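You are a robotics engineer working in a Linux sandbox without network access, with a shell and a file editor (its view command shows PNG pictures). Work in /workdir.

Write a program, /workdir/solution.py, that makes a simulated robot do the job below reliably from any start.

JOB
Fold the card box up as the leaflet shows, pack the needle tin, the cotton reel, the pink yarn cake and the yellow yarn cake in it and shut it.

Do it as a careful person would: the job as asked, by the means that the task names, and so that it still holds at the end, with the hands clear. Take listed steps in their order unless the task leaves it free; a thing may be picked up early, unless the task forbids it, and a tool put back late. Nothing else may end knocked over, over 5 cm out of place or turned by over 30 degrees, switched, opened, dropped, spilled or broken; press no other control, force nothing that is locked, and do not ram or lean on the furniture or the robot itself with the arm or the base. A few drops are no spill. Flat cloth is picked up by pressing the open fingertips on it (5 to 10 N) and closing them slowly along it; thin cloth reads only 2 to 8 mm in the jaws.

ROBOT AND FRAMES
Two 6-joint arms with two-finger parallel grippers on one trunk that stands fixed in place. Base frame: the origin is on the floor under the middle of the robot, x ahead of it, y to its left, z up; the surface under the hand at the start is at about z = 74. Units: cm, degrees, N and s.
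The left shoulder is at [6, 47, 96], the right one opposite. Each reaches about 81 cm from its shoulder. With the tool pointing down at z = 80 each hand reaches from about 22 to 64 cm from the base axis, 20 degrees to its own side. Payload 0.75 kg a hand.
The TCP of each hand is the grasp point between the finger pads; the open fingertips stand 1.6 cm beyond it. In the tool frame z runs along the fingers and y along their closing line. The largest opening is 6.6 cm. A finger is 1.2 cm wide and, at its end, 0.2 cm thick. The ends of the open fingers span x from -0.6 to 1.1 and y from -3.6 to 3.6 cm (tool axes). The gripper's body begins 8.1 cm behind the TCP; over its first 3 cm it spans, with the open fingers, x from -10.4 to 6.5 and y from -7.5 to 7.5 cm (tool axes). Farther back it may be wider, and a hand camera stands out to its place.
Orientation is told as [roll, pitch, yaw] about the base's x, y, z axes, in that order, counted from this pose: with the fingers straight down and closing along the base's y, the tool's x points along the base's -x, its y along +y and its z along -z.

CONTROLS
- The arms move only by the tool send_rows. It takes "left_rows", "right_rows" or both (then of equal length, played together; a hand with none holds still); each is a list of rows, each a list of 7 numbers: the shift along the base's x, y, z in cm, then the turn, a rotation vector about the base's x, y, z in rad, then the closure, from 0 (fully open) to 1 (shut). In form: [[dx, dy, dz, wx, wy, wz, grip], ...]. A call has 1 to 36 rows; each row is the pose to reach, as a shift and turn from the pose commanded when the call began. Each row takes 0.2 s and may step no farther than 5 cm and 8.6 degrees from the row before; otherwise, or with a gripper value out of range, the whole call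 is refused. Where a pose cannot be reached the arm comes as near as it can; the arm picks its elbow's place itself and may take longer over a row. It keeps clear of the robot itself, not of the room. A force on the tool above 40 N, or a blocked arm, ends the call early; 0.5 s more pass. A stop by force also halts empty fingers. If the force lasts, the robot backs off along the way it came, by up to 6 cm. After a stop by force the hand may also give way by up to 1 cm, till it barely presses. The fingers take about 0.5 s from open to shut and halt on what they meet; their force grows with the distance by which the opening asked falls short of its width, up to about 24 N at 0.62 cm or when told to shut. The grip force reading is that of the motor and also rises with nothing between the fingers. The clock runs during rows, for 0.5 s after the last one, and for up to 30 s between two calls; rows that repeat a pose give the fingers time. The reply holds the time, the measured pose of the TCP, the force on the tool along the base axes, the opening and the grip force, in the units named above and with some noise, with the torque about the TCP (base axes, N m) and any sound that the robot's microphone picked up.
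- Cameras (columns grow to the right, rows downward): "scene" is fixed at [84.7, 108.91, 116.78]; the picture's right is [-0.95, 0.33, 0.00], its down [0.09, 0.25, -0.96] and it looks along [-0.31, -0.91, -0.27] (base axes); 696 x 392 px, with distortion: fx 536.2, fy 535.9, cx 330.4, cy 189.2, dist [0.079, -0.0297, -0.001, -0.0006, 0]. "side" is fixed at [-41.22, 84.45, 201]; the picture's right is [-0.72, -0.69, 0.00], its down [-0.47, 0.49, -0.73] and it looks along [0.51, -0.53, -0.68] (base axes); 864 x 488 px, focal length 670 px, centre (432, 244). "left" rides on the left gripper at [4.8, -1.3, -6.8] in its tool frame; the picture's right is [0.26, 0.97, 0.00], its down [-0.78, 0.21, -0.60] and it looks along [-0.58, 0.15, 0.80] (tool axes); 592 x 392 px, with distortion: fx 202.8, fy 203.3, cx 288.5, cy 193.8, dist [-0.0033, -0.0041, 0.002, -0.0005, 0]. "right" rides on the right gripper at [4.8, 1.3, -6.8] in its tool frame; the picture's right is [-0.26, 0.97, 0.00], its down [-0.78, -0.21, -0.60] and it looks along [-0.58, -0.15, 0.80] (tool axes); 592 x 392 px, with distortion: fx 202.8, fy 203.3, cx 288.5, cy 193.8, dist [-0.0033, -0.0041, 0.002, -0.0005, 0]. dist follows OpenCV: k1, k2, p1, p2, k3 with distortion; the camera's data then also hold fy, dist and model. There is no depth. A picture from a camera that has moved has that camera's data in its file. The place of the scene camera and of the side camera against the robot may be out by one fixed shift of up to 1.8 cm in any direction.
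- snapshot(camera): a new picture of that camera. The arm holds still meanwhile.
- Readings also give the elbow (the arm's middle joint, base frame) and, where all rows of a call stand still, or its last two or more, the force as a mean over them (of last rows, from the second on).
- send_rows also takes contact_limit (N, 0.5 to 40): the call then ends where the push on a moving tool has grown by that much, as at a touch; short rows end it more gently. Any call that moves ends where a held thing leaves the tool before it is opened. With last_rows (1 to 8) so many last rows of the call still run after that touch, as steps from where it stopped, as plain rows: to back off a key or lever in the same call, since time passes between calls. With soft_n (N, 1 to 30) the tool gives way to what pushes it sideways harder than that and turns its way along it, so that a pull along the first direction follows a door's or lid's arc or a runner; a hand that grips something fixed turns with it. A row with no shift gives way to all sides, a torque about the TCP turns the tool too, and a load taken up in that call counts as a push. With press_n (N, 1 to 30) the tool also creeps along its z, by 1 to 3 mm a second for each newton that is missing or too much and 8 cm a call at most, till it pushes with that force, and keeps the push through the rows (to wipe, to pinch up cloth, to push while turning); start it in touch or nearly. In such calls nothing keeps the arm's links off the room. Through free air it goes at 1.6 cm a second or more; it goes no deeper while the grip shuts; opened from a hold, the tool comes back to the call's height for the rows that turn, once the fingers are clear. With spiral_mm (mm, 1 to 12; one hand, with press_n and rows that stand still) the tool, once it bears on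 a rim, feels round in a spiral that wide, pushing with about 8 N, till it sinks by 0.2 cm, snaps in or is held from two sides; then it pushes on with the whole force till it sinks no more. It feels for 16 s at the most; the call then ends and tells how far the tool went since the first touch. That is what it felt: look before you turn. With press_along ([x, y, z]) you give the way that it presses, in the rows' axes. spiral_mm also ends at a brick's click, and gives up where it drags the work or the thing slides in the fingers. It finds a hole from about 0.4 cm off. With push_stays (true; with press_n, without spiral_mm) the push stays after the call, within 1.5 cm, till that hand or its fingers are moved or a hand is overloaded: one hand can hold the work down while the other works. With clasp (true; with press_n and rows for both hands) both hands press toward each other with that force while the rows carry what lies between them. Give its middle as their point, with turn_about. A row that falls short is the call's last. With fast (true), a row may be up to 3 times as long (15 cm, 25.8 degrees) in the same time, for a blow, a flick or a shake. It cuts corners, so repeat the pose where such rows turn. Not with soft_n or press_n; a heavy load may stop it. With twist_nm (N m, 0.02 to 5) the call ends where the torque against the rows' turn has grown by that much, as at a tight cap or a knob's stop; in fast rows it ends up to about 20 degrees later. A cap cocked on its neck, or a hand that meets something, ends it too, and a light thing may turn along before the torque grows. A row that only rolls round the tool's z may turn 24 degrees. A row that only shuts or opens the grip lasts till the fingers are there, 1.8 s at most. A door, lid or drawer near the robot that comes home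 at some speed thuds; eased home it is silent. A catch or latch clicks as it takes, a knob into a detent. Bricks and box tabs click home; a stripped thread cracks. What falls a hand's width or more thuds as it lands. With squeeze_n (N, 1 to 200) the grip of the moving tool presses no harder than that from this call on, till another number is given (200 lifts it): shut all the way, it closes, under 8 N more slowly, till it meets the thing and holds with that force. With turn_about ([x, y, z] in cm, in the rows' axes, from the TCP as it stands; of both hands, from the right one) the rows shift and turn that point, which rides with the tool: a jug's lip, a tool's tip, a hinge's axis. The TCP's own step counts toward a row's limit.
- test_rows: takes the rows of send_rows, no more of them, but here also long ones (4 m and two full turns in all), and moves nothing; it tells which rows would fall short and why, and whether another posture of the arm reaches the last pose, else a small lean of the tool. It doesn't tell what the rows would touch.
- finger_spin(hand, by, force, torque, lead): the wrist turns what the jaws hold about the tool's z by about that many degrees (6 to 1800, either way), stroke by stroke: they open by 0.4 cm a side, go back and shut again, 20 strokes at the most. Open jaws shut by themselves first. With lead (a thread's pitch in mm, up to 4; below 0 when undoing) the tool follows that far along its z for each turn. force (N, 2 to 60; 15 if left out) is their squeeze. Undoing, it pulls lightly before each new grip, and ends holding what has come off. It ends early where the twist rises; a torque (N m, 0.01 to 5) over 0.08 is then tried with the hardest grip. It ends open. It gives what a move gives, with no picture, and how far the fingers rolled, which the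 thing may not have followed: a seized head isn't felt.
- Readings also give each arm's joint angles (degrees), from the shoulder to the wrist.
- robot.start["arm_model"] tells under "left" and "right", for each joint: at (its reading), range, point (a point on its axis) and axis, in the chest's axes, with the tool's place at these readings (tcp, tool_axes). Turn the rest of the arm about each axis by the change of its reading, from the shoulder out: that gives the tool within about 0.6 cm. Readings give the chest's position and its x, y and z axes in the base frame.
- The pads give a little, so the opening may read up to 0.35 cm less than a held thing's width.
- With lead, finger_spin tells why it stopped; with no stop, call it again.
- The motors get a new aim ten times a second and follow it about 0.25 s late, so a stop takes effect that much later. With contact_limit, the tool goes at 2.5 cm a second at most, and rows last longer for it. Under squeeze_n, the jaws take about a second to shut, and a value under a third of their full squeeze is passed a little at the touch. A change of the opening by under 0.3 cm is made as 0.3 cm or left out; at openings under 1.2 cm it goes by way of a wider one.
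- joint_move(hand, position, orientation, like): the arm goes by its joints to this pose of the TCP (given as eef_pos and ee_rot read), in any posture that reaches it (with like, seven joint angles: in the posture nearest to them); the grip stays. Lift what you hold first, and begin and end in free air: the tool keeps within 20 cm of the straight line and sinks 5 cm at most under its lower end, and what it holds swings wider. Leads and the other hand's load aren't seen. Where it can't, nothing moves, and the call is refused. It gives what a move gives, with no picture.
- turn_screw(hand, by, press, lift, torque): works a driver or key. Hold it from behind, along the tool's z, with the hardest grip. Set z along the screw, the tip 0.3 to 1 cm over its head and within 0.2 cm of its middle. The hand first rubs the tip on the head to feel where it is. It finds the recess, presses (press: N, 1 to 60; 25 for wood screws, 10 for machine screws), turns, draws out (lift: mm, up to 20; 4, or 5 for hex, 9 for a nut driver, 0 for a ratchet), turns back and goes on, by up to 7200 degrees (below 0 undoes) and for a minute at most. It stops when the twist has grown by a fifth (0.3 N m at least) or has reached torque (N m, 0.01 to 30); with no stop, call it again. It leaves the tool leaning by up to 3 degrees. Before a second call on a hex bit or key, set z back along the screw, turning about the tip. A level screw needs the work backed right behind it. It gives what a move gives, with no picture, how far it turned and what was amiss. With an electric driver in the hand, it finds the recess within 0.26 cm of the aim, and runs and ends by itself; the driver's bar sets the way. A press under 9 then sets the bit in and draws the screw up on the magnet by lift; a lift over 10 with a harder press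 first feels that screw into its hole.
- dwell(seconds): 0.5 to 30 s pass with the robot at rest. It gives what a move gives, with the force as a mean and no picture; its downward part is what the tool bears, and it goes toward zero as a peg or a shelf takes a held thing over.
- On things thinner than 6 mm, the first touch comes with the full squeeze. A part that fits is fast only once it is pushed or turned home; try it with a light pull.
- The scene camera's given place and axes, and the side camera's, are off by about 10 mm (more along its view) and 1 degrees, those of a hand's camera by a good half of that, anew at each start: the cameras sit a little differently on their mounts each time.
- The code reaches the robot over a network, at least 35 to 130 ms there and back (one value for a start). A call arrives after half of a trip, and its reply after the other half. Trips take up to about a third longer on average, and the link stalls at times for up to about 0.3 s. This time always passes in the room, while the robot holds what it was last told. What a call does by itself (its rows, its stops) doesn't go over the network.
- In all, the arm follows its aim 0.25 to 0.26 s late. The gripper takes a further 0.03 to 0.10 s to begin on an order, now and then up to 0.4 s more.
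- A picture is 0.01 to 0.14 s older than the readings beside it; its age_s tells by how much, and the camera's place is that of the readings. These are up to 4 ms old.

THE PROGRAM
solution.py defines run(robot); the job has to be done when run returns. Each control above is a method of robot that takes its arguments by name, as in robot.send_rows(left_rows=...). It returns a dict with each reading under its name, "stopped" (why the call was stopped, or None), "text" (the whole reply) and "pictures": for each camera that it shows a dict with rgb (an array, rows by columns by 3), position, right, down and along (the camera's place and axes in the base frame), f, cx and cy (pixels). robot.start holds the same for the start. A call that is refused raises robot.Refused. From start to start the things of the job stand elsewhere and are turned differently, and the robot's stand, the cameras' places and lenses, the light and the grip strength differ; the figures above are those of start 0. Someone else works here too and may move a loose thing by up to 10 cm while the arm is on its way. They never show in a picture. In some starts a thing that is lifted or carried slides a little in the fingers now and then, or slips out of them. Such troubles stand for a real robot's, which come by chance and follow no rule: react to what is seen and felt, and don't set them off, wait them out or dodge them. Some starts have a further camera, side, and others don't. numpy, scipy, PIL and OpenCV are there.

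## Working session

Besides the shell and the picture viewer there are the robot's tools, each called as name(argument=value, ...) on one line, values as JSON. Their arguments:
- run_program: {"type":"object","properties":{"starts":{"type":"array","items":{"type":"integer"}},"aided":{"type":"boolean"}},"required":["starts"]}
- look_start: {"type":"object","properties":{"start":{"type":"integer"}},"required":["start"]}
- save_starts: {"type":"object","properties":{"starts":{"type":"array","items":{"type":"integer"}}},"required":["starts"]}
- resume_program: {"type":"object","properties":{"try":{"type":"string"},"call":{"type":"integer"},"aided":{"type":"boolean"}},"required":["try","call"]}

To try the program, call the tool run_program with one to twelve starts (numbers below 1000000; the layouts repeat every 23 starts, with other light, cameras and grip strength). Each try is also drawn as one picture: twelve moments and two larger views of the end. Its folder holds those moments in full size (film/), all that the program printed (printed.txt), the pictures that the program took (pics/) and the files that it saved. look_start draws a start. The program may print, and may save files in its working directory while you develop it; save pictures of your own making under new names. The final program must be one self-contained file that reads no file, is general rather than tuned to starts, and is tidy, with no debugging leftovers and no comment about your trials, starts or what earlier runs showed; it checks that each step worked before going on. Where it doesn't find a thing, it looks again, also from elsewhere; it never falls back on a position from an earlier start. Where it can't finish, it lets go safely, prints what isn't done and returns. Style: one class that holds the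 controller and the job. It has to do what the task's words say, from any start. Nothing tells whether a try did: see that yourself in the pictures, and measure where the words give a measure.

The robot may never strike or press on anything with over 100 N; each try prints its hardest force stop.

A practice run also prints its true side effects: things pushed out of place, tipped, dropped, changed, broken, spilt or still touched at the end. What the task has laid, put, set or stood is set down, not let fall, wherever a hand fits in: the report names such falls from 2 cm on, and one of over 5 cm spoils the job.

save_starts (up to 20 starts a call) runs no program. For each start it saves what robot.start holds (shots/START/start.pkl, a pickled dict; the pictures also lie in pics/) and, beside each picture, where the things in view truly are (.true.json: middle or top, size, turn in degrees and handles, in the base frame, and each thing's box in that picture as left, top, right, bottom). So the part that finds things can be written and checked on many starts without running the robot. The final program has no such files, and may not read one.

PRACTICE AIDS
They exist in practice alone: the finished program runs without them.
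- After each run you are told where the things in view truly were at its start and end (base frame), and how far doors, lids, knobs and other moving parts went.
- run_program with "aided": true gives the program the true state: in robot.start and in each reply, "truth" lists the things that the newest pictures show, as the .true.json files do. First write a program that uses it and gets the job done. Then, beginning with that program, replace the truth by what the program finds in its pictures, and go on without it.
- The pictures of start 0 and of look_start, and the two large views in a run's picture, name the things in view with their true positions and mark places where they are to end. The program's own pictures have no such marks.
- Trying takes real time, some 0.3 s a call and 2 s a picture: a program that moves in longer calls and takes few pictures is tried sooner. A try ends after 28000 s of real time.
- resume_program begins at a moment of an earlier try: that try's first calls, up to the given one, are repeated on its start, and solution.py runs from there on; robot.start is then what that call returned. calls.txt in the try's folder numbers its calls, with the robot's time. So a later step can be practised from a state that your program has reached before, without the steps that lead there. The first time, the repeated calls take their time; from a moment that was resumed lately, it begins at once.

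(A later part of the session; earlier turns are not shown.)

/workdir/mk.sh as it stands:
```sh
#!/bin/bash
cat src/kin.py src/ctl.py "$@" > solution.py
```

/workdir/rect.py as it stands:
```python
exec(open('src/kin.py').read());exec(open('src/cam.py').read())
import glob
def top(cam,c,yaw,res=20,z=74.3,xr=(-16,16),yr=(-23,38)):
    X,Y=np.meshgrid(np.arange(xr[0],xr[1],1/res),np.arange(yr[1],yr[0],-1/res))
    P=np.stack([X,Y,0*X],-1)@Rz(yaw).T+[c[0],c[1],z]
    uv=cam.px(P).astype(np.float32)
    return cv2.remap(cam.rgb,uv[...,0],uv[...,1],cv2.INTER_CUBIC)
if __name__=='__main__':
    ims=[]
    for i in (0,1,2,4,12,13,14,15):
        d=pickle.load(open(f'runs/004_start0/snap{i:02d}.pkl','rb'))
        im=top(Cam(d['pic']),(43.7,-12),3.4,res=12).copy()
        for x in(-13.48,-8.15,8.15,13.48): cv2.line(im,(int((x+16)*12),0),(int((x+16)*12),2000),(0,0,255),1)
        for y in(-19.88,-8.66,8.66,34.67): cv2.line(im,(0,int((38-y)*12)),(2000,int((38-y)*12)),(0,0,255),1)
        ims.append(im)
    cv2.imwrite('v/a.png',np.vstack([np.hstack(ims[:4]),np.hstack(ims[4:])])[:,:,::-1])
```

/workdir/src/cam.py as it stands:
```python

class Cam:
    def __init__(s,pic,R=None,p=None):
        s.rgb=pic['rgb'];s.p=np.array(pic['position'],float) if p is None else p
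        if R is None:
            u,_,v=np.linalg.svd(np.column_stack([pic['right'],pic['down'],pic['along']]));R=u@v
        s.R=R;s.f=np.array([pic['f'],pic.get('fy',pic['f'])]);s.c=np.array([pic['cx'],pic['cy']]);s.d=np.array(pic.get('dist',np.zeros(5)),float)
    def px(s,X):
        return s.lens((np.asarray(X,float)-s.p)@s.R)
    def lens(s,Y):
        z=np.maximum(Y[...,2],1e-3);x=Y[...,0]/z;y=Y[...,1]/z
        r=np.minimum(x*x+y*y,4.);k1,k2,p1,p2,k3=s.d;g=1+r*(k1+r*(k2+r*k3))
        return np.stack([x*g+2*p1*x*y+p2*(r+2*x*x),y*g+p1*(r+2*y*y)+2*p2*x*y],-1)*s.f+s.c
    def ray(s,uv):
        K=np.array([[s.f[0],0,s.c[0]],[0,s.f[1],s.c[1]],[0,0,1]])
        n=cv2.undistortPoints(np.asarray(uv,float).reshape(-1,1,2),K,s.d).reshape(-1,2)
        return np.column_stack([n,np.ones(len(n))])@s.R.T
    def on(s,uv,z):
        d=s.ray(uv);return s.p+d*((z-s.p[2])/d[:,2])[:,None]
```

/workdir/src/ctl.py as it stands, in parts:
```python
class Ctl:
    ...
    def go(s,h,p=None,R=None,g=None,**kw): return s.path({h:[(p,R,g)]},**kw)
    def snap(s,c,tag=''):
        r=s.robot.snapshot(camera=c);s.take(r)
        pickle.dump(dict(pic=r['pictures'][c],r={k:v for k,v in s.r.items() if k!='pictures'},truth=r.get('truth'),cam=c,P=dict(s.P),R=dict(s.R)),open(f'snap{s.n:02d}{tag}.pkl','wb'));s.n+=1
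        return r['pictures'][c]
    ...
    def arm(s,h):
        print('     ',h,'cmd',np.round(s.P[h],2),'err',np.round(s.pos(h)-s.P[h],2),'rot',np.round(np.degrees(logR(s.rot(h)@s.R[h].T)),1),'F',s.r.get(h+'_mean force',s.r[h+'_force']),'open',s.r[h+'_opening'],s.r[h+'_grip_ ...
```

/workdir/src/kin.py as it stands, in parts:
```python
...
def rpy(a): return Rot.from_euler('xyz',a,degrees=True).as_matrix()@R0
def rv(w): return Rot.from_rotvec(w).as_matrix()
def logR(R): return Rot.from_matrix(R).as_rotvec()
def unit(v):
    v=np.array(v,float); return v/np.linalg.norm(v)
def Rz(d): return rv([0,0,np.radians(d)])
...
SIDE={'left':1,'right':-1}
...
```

View /workdir/v/a.png

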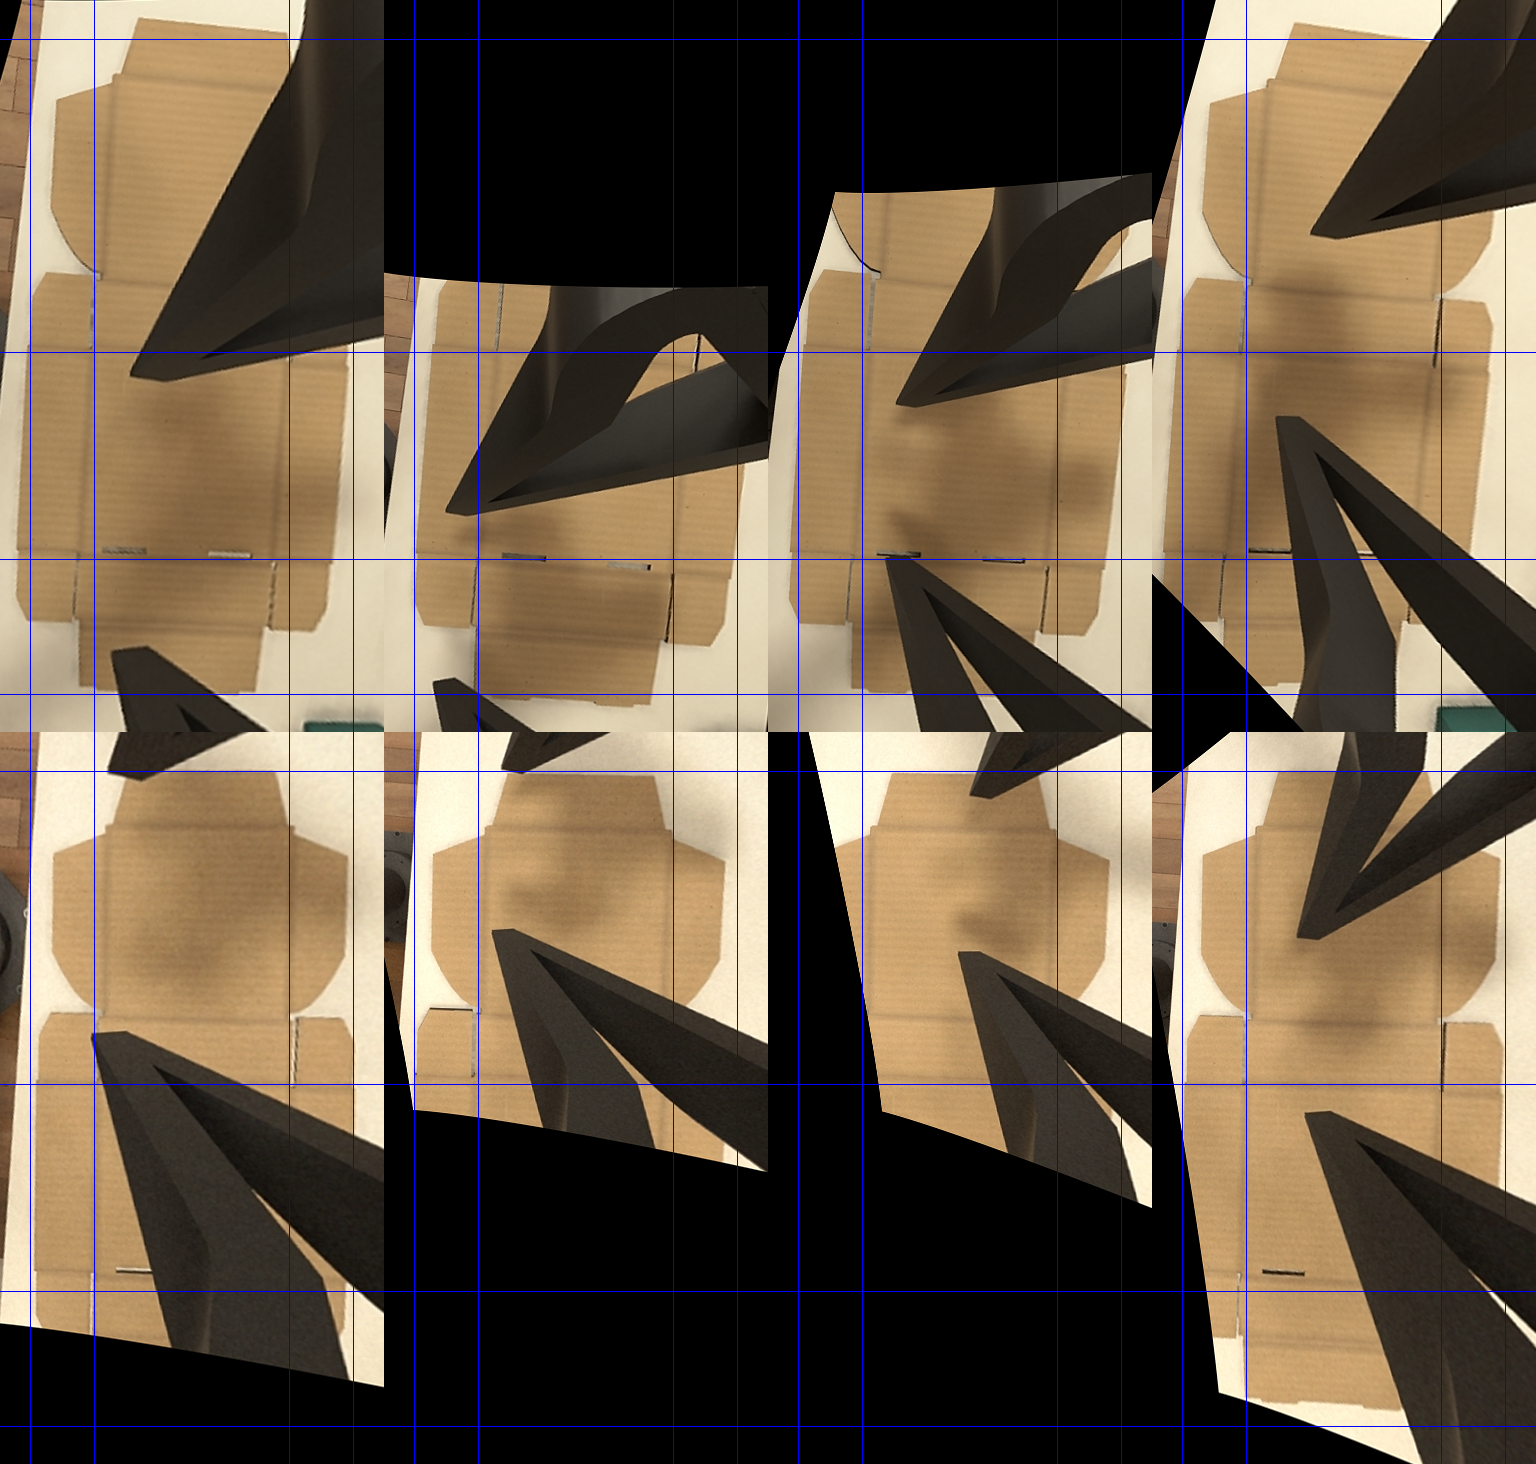

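```bash
cd /workdir; cat > ba.py <<'E'
exec(open('src/kin.py').read());exec(open('src/cam.py').read())
from scipy.ndimage import map_coordinates,gaussian_filter
from scipy.optimize import least_squares
from rect import top
np.set_printoptions(precision=3,suppress=True,linewidth=200)
names='fx1 fy1 fx0 wy0 wx wy1 wy2 c1x c1y c2x c2y ey ex ecx ecy sx fwx iwx iy tx0 tx1 ty eyf'.split()
p0=dict(fx1=6.3,fy1=34.67,fx0=7.4,wy0=29.6,wx=12.2,wy1=27.9,wy2=19.4,c1x=11.,c1y=17.0,c2x=9.4,c2y=15.1,ey=14.2,ex=13.2,ecx=12.2,ecy=12.7,sx=13.47,fwx=8.1,iwx=7.6,iy=-19.6,tx0=2.9,tx1=5.9,ty=-19.9,eyf=-14.2)
def segs(p):
    g=type('g',(),p)
    S=[((0,g.fy1),(g.fx1,g.fy1)),((g.fx1,g.fy1),(g.fx0,30.4)),((7.9,g.wy0),(g.wx,g.wy1)),((g.wx,g.wy1),(g.wx,g.wy2)),((g.wx,g.wy2),(g.c1x,17.0)),((g.c1x,17.0),(g.c2x,15.1)),
       ((9.5,g.ey),(g.ecx,g.ey)),((g.ecx,g.ey),(g.ex,g.ecy)),((g.ex,g.ecy),(g.ex,8.6)),((g.sx,8.2),(g.sx,-8.2)),((g.ex,-8.6),(g.ex,-g.ecy)),((g.ex,-g.ecy),(g.ecx,g.eyf)),((g.ecx,g.eyf),(8.6,g.eyf)),
       ((g.iwx,-15),(g.iwx,g.iy)),((g.iwx,g.iy),(6.2,g.iy)),((5.7,g.ty),(3.1,g.ty)),((2.4,g.iy),(0,g.iy))]
    S=np.array(S);M=S[:,::-1]*[-1,1]
    return np.concatenate([S,M])
S0=segs(p0);NS=[max(2,int(np.linalg.norm(b-a)/0.4)) for a,b in S0]
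def samples(p):
    P=[];N=[]
    for (a,b),n in zip(segs(p),NS):
        t=np.linspace(0.12,0.88,n)[:,None];d=unit(b-a)
        P.append(a+(b-a)*t);N.append(np.tile([-d[1],d[0]],(n,1)))
    P=np.vstack(P);N=np.vstack(N)
    return np.column_stack([P,0*P[:,0]]),np.column_stack([N,0*P[:,0]])
TH=0.28
def sil(P,N,cp):
    Q=P.copy();Q[:,2]=np.where(((cp-P)*N).sum(1)>0,0,TH);return Q
def search(cam,L,dark,Q,N,rng):
    uv=cam.px(Q);T=np.cross([0,0,1],N);t=cam.px(Q+0.05*T)-uv;t/=np.linalg.norm(t,axis=1)[:,None]+1e-9
    n=np.column_stack([-t[:,1],t[:,0]]);n*=np.sign(((cam.px(Q+0.05*N)-uv)*n).sum(1))[:,None]
    s=np.arange(-rng-2,rng+2.01,0.5);G=uv[:,None]+s[None,:,None]*n[:,None]
    v=map_coordinates(L,[G[...,1],G[...,0]],order=1,mode='nearest');dk=map_coordinates(dark,[G[...,1],G[...,0]],order=0,cval=1)
    g=v[:,4:]-v[:,:-4];g[(dk[:,4:]+dk[:,:-4])>0]=0
    k=np.clip(g.argmax(1),1,g.shape[1]-2);i=np.arange(len(k));a,b,c=g[i,k-1],g[i,k],g[i,k+1]
    off=s[2:-2][k]+0.5*np.clip(0.5*(a-c)/(a-2*b+c-1e-9),-1,1)
    ok=(b>20)&(a>0)&(c>0)&(dk[:,len(s)//2]==0)&((Q-cam.p)@cam.R[:,2]>2)&(np.linalg.norm(((Q-cam.p)@cam.R)[:,:2],axis=1)/((Q-cam.p)@cam.R[:,2])<1.9)
    return uv+off[:,None]*n,n,ok
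def prep(rgb):
    L=gaussian_filter(rgb[...,2].astype(float),0.6)
    dark=(gaussian_filter(rgb[...,0].astype(float),1.5)<85).astype(np.uint8)
    dark=cv2.dilate(cv2.morphologyEx(dark,cv2.MORPH_OPEN,np.ones((5,5))),np.ones((7,7))).astype(float)
    return L,dark
def moved(cam,x):
    c=Cam.__new__(Cam);c.__dict__=dict(cam.__dict__);c.R=rv(x[:3])@cam.R;c.p=cam.p+x[3:];return c
def fit(cam,p,rngs=(30,20,12,8,5,3,3)):
    L,dark=prep(cam.rgb);P,N=samples(p)
    for r in rngs:
        Q=sil(P,N,cam.p);m,n,ok=search(cam,L,dark,Q,N,r)
        f=lambda x:np.r_[((moved(cam,x).px(Q[ok])-m[ok])*n[ok]).sum(1),x[:3]*r,x[3:]*r/20]
        x=least_squares(f,np.zeros(6),loss='cauchy',f_scale=r/6).x;e=f(x)[:-6];cam=moved(cam,x)
    return cam,(m,n,ok),np.median(np.abs(e))
def inbox(pic,c,yaw):
    cam=Cam(pic);cam.p=Rz(-yaw)@(cam.p-[c[0],c[1],74.0]);cam.R=Rz(-yaw)@cam.R;return cam
if __name__=='__main__':
    cams=[];p=dict(p0)
    for i in (0,1,2,4,5,6,7,12,13,14,15,16,17):
        d=pickle.load(open(f'runs/004_start0/snap{i:02d}.pkl','rb'))
        c0=inbox(d['pic'],(43.7,-12),3.4);c,o,e=fit(c0,p);cams.append(c)
        print(i,o[2].sum(),round(e,2),c.p-c0.p,np.degrees(logR(c.R@c0.R.T)))
    for it in range(3):
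        fits=[fit(c,p,(4,3)) for c in cams];cams=[f[0] for f in fits]
        def f(x):
            q=dict(zip(names,x[:len(names)]));P,N=samples(q);r=[]
            for k,(c,(m,n,ok),e) in enumerate(fits):
                cc=moved(c,x[len(names)+6*k:][:6]);r.append(((cc.px(sil(P,N,c.p)[ok])-m[ok])*n[ok]).sum(1))
            r.append([(q['sx']-13.47)*300,(q['ey']+q['eyf'])*300]);r.append((x[:len(names)]-[p0[k] for k in names])*0.1)
            return np.concatenate(r)
        x=least_squares(f,np.r_[[p[k] for k in names],np.zeros(6*len(cams))],loss='soft_l1',f_scale=0.4,max_nfev=15).x
        p=dict(zip(names,x));cams=[moved(c,x[len(names)+6*k:][:6]) for k,c in enumerate(cams)]
        print({k:round(float(v),2) for k,v in p.items()},np.median(np.abs(f(x))))
    pickle.dump(p,open('outline.pkl','wb'))
    ims=np.array([top(c,(0,0),0,res=30,z=TH,xr=(-15,15),yr=(-21,36)) for c in cams]).astype(float)
    ims[ims[...,0]<85]=np.nan
    im=np.nan_to_num(np.nanmedian(ims,0)).astype(np.uint8)
    cv2.imwrite('v/top.png',np.rot90(im)[:,:,::-1])
E
time python3 ba.py
```

```text
0 265 0.28 [-0.707  0.77  -0.643] [-2.127 -2.41   3.384]
1 166 0.15 [-0.638  0.299 -0.383] [-1.304 -1.566  4.717]
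2 185 0.26 [-0.857  0.176 -0.617] [-1.507 -2.421  4.356]
4 235 0.2 [-0.897  0.325 -0.791] [-1.968 -3.383  4.092]
5 233 0.3 [-0.831  0.189 -0.566] [-2.018 -2.598  4.387]
6 197 0.22 [-0.367  0.306 -0.184] [-2.563 -1.748  4.058]
7 209 0.15 [-0.41  -0.09  -0.054] [-1.578 -1.558  3.55 ]
12 231 0.28 [0.519 0.568 0.646] [-1.436  1.917  0.774]
13 161 0.28 [0.179 0.436 0.341] [-1.527  1.053  1.594]
14 86 0.16 [-0.528  0.717  0.112] [-1.909 -0.449  1.337]
15 209 0.19 [0.27  0.388 0.265] [-1.323  1.18   1.473]
16 209 0.24 [0.511 0.075 0.083] [-1.678  1.341  1.198]
17 138 0.13 [0.423 0.445 0.112] [-0.535  1.77   1.789]
{'fx1': 6.07, 'fy1': 34.82, 'fx0': 7.24, 'wy0': 29.61, 'wx': 12.22, 'wy1': 27.9, 'wy2': 19.52, 'c1x': 10.89, 'c1y': 17.0, 'c2x': 9.3, 'c2y': 15.1, 'ey': 14.34, 'ex': 13.28, 'ecx': 12.28, 'ecy': 12.43, 'sx': 13.47, 'fwx': 8.1, 'iwx': 7.75, 'iy': -19.78, 'tx0': 2.9, 'tx1': 5.9, 'ty': -20.08, 'eyf': -14.34} 0.08230062013551043
{'fx1': 6.07, 'fy1': 34.83, 'fx0': 7.24, 'wy0': 29.62, 'wx': 12.22, 'wy1': 27.91, 'wy2': 19.52, 'c1x': 10.89, 'c1y': 17.0, 'c2x': 9.28, 'c2y': 15.1, 'ey': 14.35, 'ex': 13.28, 'ecx': 12.28, 'ecy': 12.35, 'sx': 13.47, 'fwx': 8.1, 'iwx': 7.75, 'iy': -19.78, 'tx0': 2.9, 'tx1': 5.9, 'ty': -20.09, 'eyf': -14.35} 0.0668349770177448
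{'fx1': 6.07, 'fy1': 34.83, 'fx0': 7.24, 'wy0': 29.62, 'wx': 12.22, 'wy1': 27.91, 'wy2': 19.52, 'c1x': 10.89, 'c1y': 17.0, 'c2x': 9.28, 'c2y': 15.1, 'ey': 14.35, 'ex': 13.28, 'ecx': 12.28, 'ecy': 12.34, 'sx': 13.47, 'fwx': 8.1, 'iwx': 7.75, 'iy': -19.78, 'tx0': 2.9, 'tx1': 5.9, 'ty': -20.09, 'eyf': -14.35} 0.0662362254157198
real	0m8.576s
user	0m9.240s
sys	0m1.672s
```

View /workdir/v/top.png

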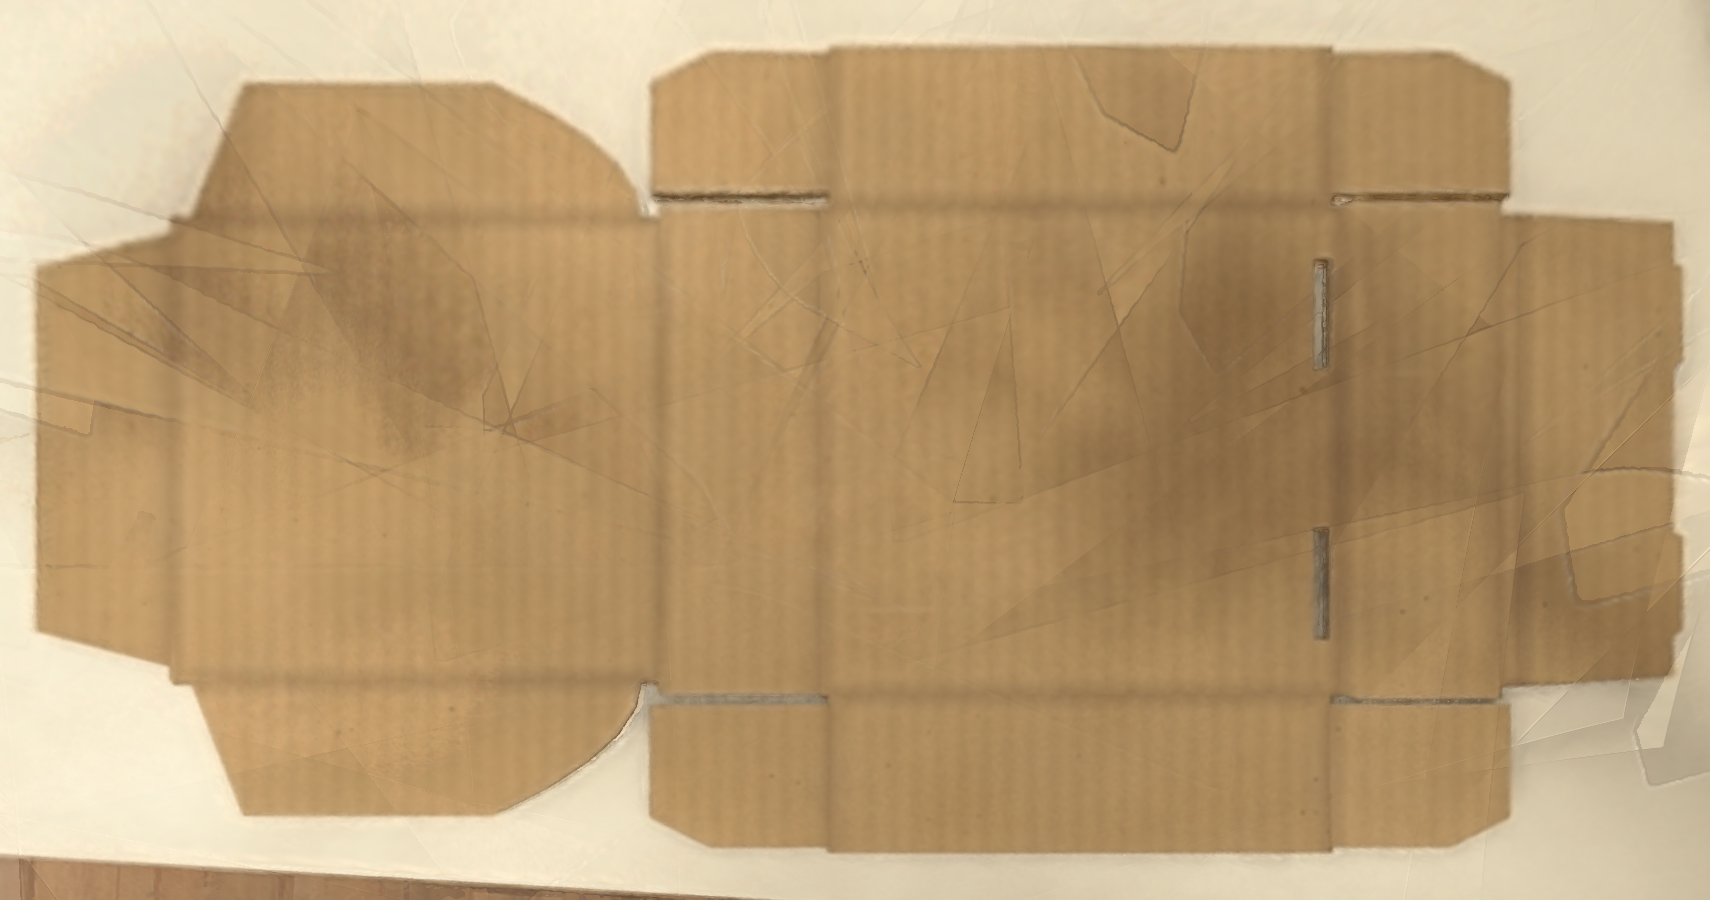

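```bash
cd /workdir; python3 - <<'E'
exec(open('src/kin.py').read());exec(open('src/cam.py').read())
np.set_printoptions(precision=3,suppress=True,linewidth=200)
ims=[]
for s in range(6):
  d=pickle.load(open(f'shots/{s}/start.pkl','rb'))
  row=[]
  for h in SIDE:
    c=Cam(d['pictures'][h]);p=np.array(d[h+'_eef_pos']);R=rpy(d[h+'_ee_rot'])
    print(s,h,R.T@(c.p-p),(R.T@c.R).T.ravel(),c.f,c.c,c.rgb.shape)
    im=cv2.resize(c.rgb[110:260,150:450],None,fx=3,fy=3,interpolation=cv2.INTER_CUBIC)
    im=(255*(im/255.)**0.6).astype(np.uint8)
    for y in(-3.3,3.3):
      for x in(-.6,.6):
        u=(c.px(p+R@[x,y,1.6])-[150,110]+.5)*3-.5
        cv2.circle(im,tuple(np.round(u).astype(int)),3,(255,0,0),-1)
    row.append(im)
  ims.append(np.hstack(row))
cv2.imwrite('v/a.png',np.vstack(ims[:4])[:,:,::-1])
E
```

```text
0 left [ 4.735 -1.277 -6.63 ] [ 0.256  0.967  0.    -0.776  0.205 -0.597 -0.577  0.152  0.803] [202.8 203.3] [288.5 193.8] (392, 592, 3)
0 right [ 4.742  1.266 -6.672] [-0.257  0.966  0.001 -0.775 -0.206 -0.597 -0.577 -0.155  0.802] [202.8 203.3] [288.5 193.8] (392, 592, 3)
1 left [ 4.742 -1.275 -6.648] [ 0.256  0.967 -0.001 -0.776  0.204 -0.597 -0.577  0.153  0.802] [202.8 203.3] [288.5 193.8] (392, 592, 3)
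1 right [ 4.733  1.251 -6.695] [-0.257  0.966  0.    -0.776 -0.206 -0.596 -0.576 -0.153  0.803] [202.8 203.3] [288.5 193.8] (392, 592, 3)
2 left [ 4.728 -1.278 -6.68 ] [ 0.256  0.967  0.001 -0.775  0.206 -0.598 -0.578  0.152  0.802] [202.8 203.3] [288.5 193.8] (392, 592, 3)
2 right [ 4.73   1.281 -6.716] [-0.256  0.967  0.001 -0.776 -0.204 -0.597 -0.577 -0.154  0.802] [202.8 203.3] [288.5 193.8] (392, 592, 3)
3 left [ 4.723 -1.276 -6.677] [ 0.257  0.966  0.    -0.775  0.206 -0.597 -0.577  0.153  0.802] [202.8 203.3] [288.5 193.8] (392, 592, 3)
3 right [ 4.737  1.279 -6.706] [-0.255  0.967  0.001 -0.776 -0.205 -0.597 -0.577 -0.153  0.802] [202.8 203.3] [288.5 193.8] (392, 592, 3)
4 left [ 4.774 -1.247 -6.667] [ 0.255  0.967 -0.001 -0.776  0.204 -0.597 -0.577  0.153  0.802] [202.8 203.3] [288.5 193.8] (392, 592, 3)
4 right [ 4.815  1.238 -6.67 ] [-0.257  0.967 -0.001 -0.776 -0.207 -0.596 -0.576 -0.152  0.803] [202.8 203.3] [288.5 193.8] (392, 592, 3)
5 left [ 4.778 -1.241 -6.637] [ 0.256  0.967  0.001 -0.775  0.206 -0.598 -0.578  0.152  0.802] [202.8 203.3] [288.5 193.8] (392, 592, 3)
5 right [ 4.789  1.241 -6.694] [-0.257  0.967  0.001 -0.776 -0.205 -0.597 -0.577 -0.154  0.802] [202.8 203.3] [288.5 193.8] (392, 592, 3)
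```

View /workdir/v/a.png

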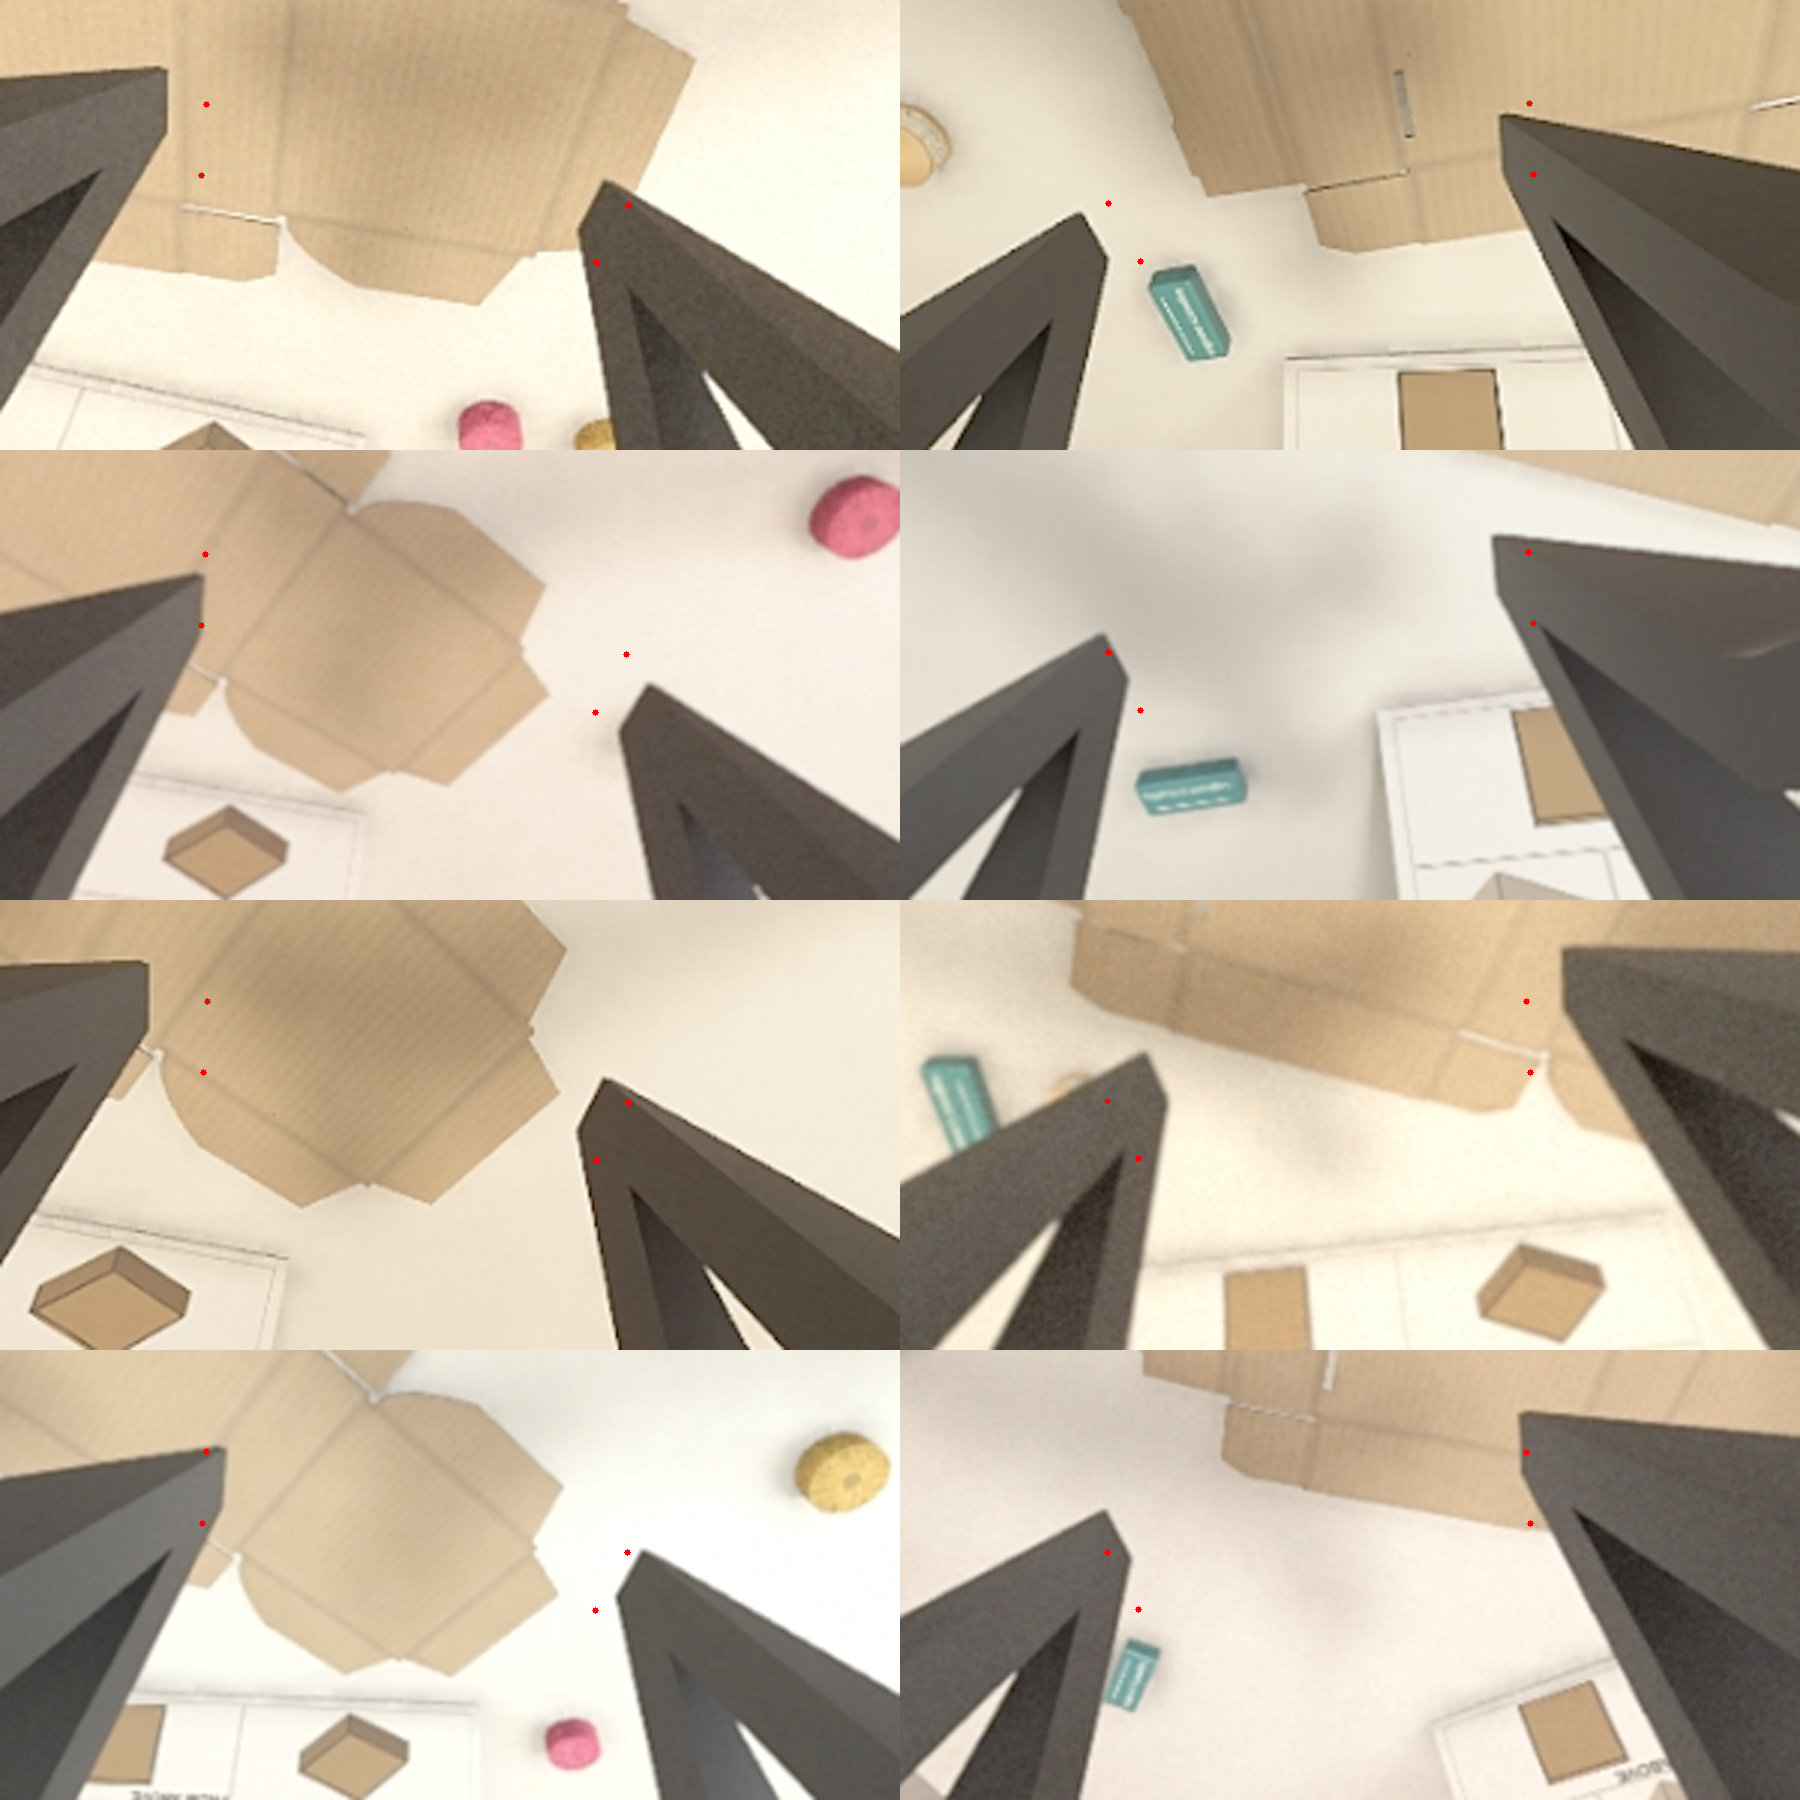

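```bash
cd /workdir; cat > fing.py <<'E'
exec(open('src/kin.py').read());exec(open('src/cam.py').read())
from scipy.ndimage import map_coordinates,gaussian_filter
from scipy.optimize import least_squares
np.set_printoptions(precision=3,suppress=True,linewidth=200)
def moved(cam,x):
    c=Cam.__new__(Cam);c.__dict__=dict(cam.__dict__);c.R=rv(x[:3])@cam.R;c.p=cam.p+x[3:];return c
names='xa ya dxa dya zt xc dxc'.split()
p0=np.array([0.6,0.15,0.3,0.35,1.6,-0.55,-0.2])
def pts(p,half=3.3):
    xa,ya,dxa,dya,zt,xc,dxc=p
    P=[];T=[]
    for s in(-1,1):
        t=np.linspace(0.3,3.0,14)[:,None]
        d=np.array([dxa,s*dya,-1]);P.append([xa,s*(half+ya),zt]+t*d);T.append(np.tile(-s*d,(14,1)))
        t=np.linspace(-0.3,0.3,6)[:,None]
        d=np.array([-1,0,0]);P.append([0,s*half,zt]+t*d);T.append(np.tile(s*d,(6,1)))
        t=np.linspace(0.3,5,20)[:,None]
        d=np.array([dxc,0,-1]);P.append([xc,s*half,zt]+t*d);T.append(np.tile(s*d,(20,1)))
    return np.vstack(P),np.vstack(T)
def search(cam,L,P,T,rng):
    uv=cam.px(P);t=cam.px(P+0.02*T)-uv;t/=np.linalg.norm(t,axis=1)[:,None];n=np.column_stack([-t[:,1],t[:,0]])
    s=np.arange(-rng-1,rng+1.01,0.5);G=uv[:,None]+s[None,:,None]*n[:,None]
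    v=map_coordinates(L,[G[...,1],G[...,0]],order=1,mode='nearest')
    g=v[:,4:]-v[:,:-4];g=g*(v[:,:-4]<110)
    k=np.clip(g.argmax(1),1,g.shape[1]-2);i=np.arange(len(k));a,b,c=g[i,k-1],g[i,k],g[i,k+1]
    off=s[2:-2][k]+0.5*np.clip(0.5*(a-c)/(a-2*b+c-1e-9),-1,1)
    return uv+off[:,None]*n,n,(b>20)&(a>0)&(c>0)
def fit(cam,x,p,rngs):
    L=gaussian_filter(cam.rgb[...,0].astype(float),0.6);P,T=pts(p)
    for r in rngs:
        m,n,ok=search(moved(cam,x),L,P,T,r)
        f=lambda x:np.r_[((moved(cam,x).px(P[ok])-m[ok])*n[ok]).sum(1),x[:3]*r*30,x[3:]*r/3]
        x=least_squares(f,x,loss='soft_l1',f_scale=r/6).x
    return x,(m,n,ok),np.median(np.abs(f(x)[:-6]))
if __name__=='__main__':
  cams=[]
  for s in range(23):
    d=pickle.load(open(f'shots/{s}/start.pkl','rb'))
    for h in SIDE:
        k=SIDE[h]
        u,_,v=np.linalg.svd(np.array([[0.256*k,0.967,0],[-0.776,0.205*k,-0.597],[-0.577,0.153*k,0.802]]).T)
        cams.append(Cam(d['pictures'][h],u@v,np.array([4.76,-1.27*k,-6.75])))
  p=p0;X=[np.zeros(6)]*46
  for it in range(4):
    F=[fit(c,x,p,(30,20,12,8,5,3) if it<2 else (4,3)) for c,x in zip(cams,X)];X=[f[0] for f in F]
    print(np.array([f[2] for f in F]))
    def f(y):
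        P,T=pts(y[:7]);r=[]
        for k,(c,(x,(m,n,ok),e)) in enumerate(zip(cams,F)):
            x=y[7+6*k:][:6];r.append(np.r_[((moved(c,x).px(P[ok])-m[ok])*n[ok]).sum(1),x[:3]*60,x[3:]*1])
        return np.concatenate(r)
    y=least_squares(f,np.r_[p,np.ravel(X)],loss='soft_l1',f_scale=0.4,max_nfev=6).x
    p=y[:7];X=list(y[7:].reshape(-1,6));print(p,np.median(np.abs(f(y))))
  X=np.array(X);X[:,:3]*=57.3
  print(X[:12]);print(X[::2].mean(0),X[1::2].mean(0),X.std(0))
E
time python3 fing.py
```

```text
[0.441 0.246 0.334 0.467 0.547 0.123 0.296 0.254 0.779 0.477 0.282 0.179 0.811 0.813 0.175 0.225 0.256 0.794 0.107 0.615 0.904 0.437 0.265 0.287 0.589 0.315 0.135 0.406 0.23  0.538 0.559 0.181 0.687
 0.756 0.741 0.431 0.53  0.389 0.839 0.681 0.267 0.62  0.441 0.333 0.928 0.445]
[ 0.629 -0.057  0.207  0.438  1.912 -0.501 -0.175] 0.2523390950653388
[0.301 0.221 0.228 0.276 0.261 0.209 0.162 0.316 0.315 0.389 0.143 0.123 0.244 0.321 0.219 0.264 0.317 0.258 0.124 0.267 0.275 0.262 0.173 0.185 0.316 0.338 0.239 0.527 0.186 0.296 0.264 0.14  0.201
 0.519 0.392 0.301 0.243 0.175 0.237 0.258 0.137 0.181 0.237 0.125 0.307 0.284]
[ 0.606 -0.085  0.232  0.336  2.    -0.474 -0.172] 0.15340051701816282
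[0.08  0.084 0.097 0.164 0.06  0.129 0.115 0.134 0.114 0.136 0.149 0.134 0.154 0.112 0.124 0.104 0.077 0.095 0.164 0.111 0.092 0.149 0.112 0.1   0.077 0.097 0.118 0.133 0.089 0.087 0.137 0.1   0.073
 0.179 0.117 0.102 0.081 0.08  0.142 0.133 0.104 0.075 0.134 0.124 0.137 0.166]
[ 0.888 -0.026  0.256  0.265  1.719 -0.156 -0.171] 0.10997244739297224
[0.064 0.094 0.104 0.114 0.076 0.09  0.073 0.125 0.076 0.093 0.102 0.172 0.136 0.07  0.105 0.108 0.077 0.113 0.144 0.103 0.072 0.111 0.141 0.129 0.063 0.086 0.113 0.103 0.089 0.132 0.08  0.076 0.069
 0.13  0.108 0.055 0.116 0.123 0.079 0.046 0.186 0.092 0.09  0.143 0.138 0.088]
[ 0.894 -0.046  0.255  0.262  1.715 -0.163 -0.172] 0.09465018600078462
[[ 0.877 -0.229 -0.271 -0.085  0.662  0.164]
 [-2.477  0.241 -1.356  0.275 -0.074  0.073]
 [ 1.774  0.171  0.03   0.226  0.105  0.735]
 [-2.296  0.383 -0.554  0.196 -0.13  -0.744]
 [ 0.525  0.391 -0.215 -0.33   0.77   0.418]
 [-0.048 -0.151  0.261 -0.189 -0.675 -0.352]
 [ 1.759  0.069  0.412  0.122  0.06   0.03 ]
 [-1.113 -0.635 -1.277 -0.074 -0.336 -0.368]
 [ 1.859  1.028  0.393  0.595  0.351 -0.181]
 [-1.868 -0.122 -1.198  0.202 -0.044 -0.196]
 [ 1.357 -0.002  0.177 -0.076  0.23   0.027]
 [-1.949  0.425 -1.16   0.551 -0.197 -0.119]]
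[1.459 0.076 0.221 0.022 0.295 0.029] [-1.836  0.117 -0.559  0.029 -0.264 -0.018] [1.777 0.61  0.557 0.372 0.381 0.471]
real	0m14.224s
user	0m17.557s
sys	0m0.184s
```

```bash
cd /workdir; sed -i "s/^p0=.*/p0=np.array([0.75,0.05,0.25,0.3,1.6,-0.3,-0.17,0.0])/; s/xa,ya,dxa,dya,zt,xc,dxc=p/xa,ya,dxa,dya,zt,xc,dxc,dyc=p/; s/d=np.array(\[dxc,0,-1\])/d=np.array([dxc,s*dyc,-1])/; s/y\[:7\]/y[:8]/g; s/y\[7+6/y[8+6/; s/y\[7:\]/y[8:]/; s/max_nfev=6/max_nfev=12/" fing.py; time python3 fing.py | tail -16
cat > src/e2.py <<'E'
def run(robot):
    c=Ctl(robot)
    for h in SIDE: c.go(h,[36,22*SIDE[h],92],rpy([0,10,0]))
    for h in SIDE:
        for g in(0,0.3,0.6,0.85,1):
            c.go(h,g=g,hold=3);c.arm(h);c.snap(h)
    # touch the card with the shut fingers
    for h,p,a in(('right',[36,-10,0],[0,0,0]),('left',[38,14,0],[0,0,0])):
        p=np.array(p,float)
        c.go(h,p+[0,0,80],rpy(a),hold=2);c.arm(h);c.snap(h)
        for z in(78,77,76.5,76,75.5,75,74.5,74,73.5,73,72.5,72):
            ok=c.go(h,p+[0,0,z],hold=2);c.arm(h)
            if z in(75,73): c.snap(h)
            if not ok: break
        for z in(73,74,75,76,77,78):
            ok=c.go(h,p+[0,0,z],hold=2);c.arm(h)
        c.go(h,[30,30*SIDE[h],95])
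E
./mk.sh src/e2.py
```

```text
[0.094 0.052 0.093 0.062 0.063 0.101 0.073 0.068 0.06  0.072 0.098 0.119 0.113 0.065 0.089 0.052 0.096 0.071 0.057 0.081 0.087 0.073 0.059 0.072 0.056 0.054 0.082 0.06  0.105 0.08  0.082 0.099 0.058
 0.077 0.06  0.072 0.089 0.106 0.06  0.085 0.084 0.069 0.056 0.111 0.087 0.073]
[ 0.84   0.285  0.204  0.426  1.631 -0.12  -0.36   0.099] 0.07437123153660549
[[ 0.012 -0.21  -0.433 -0.051  0.506  0.11 ]
 [-0.186 -0.112 -0.607  0.348  0.357  0.15 ]
 [-0.224 -0.139 -0.259  0.306 -0.213  0.801]
 [-0.367  0.198  0.008  0.252  0.264 -0.77 ]
 [-0.344  0.69  -0.419 -0.34   0.617  0.332]
 [ 0.175 -0.035  0.085 -0.152 -0.651 -0.544]
 [-0.254 -0.122  0.025  0.178 -0.297  0.037]
 [ 0.467 -0.599 -0.829 -0.053 -0.026 -0.424]
 [ 0.127  0.116 -0.194  0.772  0.009 -0.092]
 [ 0.512 -0.594 -0.513  0.284  0.402 -0.125]
 [-0.218  0.156  0.126 -0.052 -0.033 -0.095]
 [-0.036 -0.12  -0.476  0.68   0.187 -0.057]]
[-0.145  0.053 -0.11   0.058  0.01   0.014] [-0.081  0.049 -0.059  0.06   0.058 -0.004] [0.297 0.355 0.344 0.451 0.345 0.466]
real	0m18.061s
user	0m22.447s
sys	0m0.096s
```

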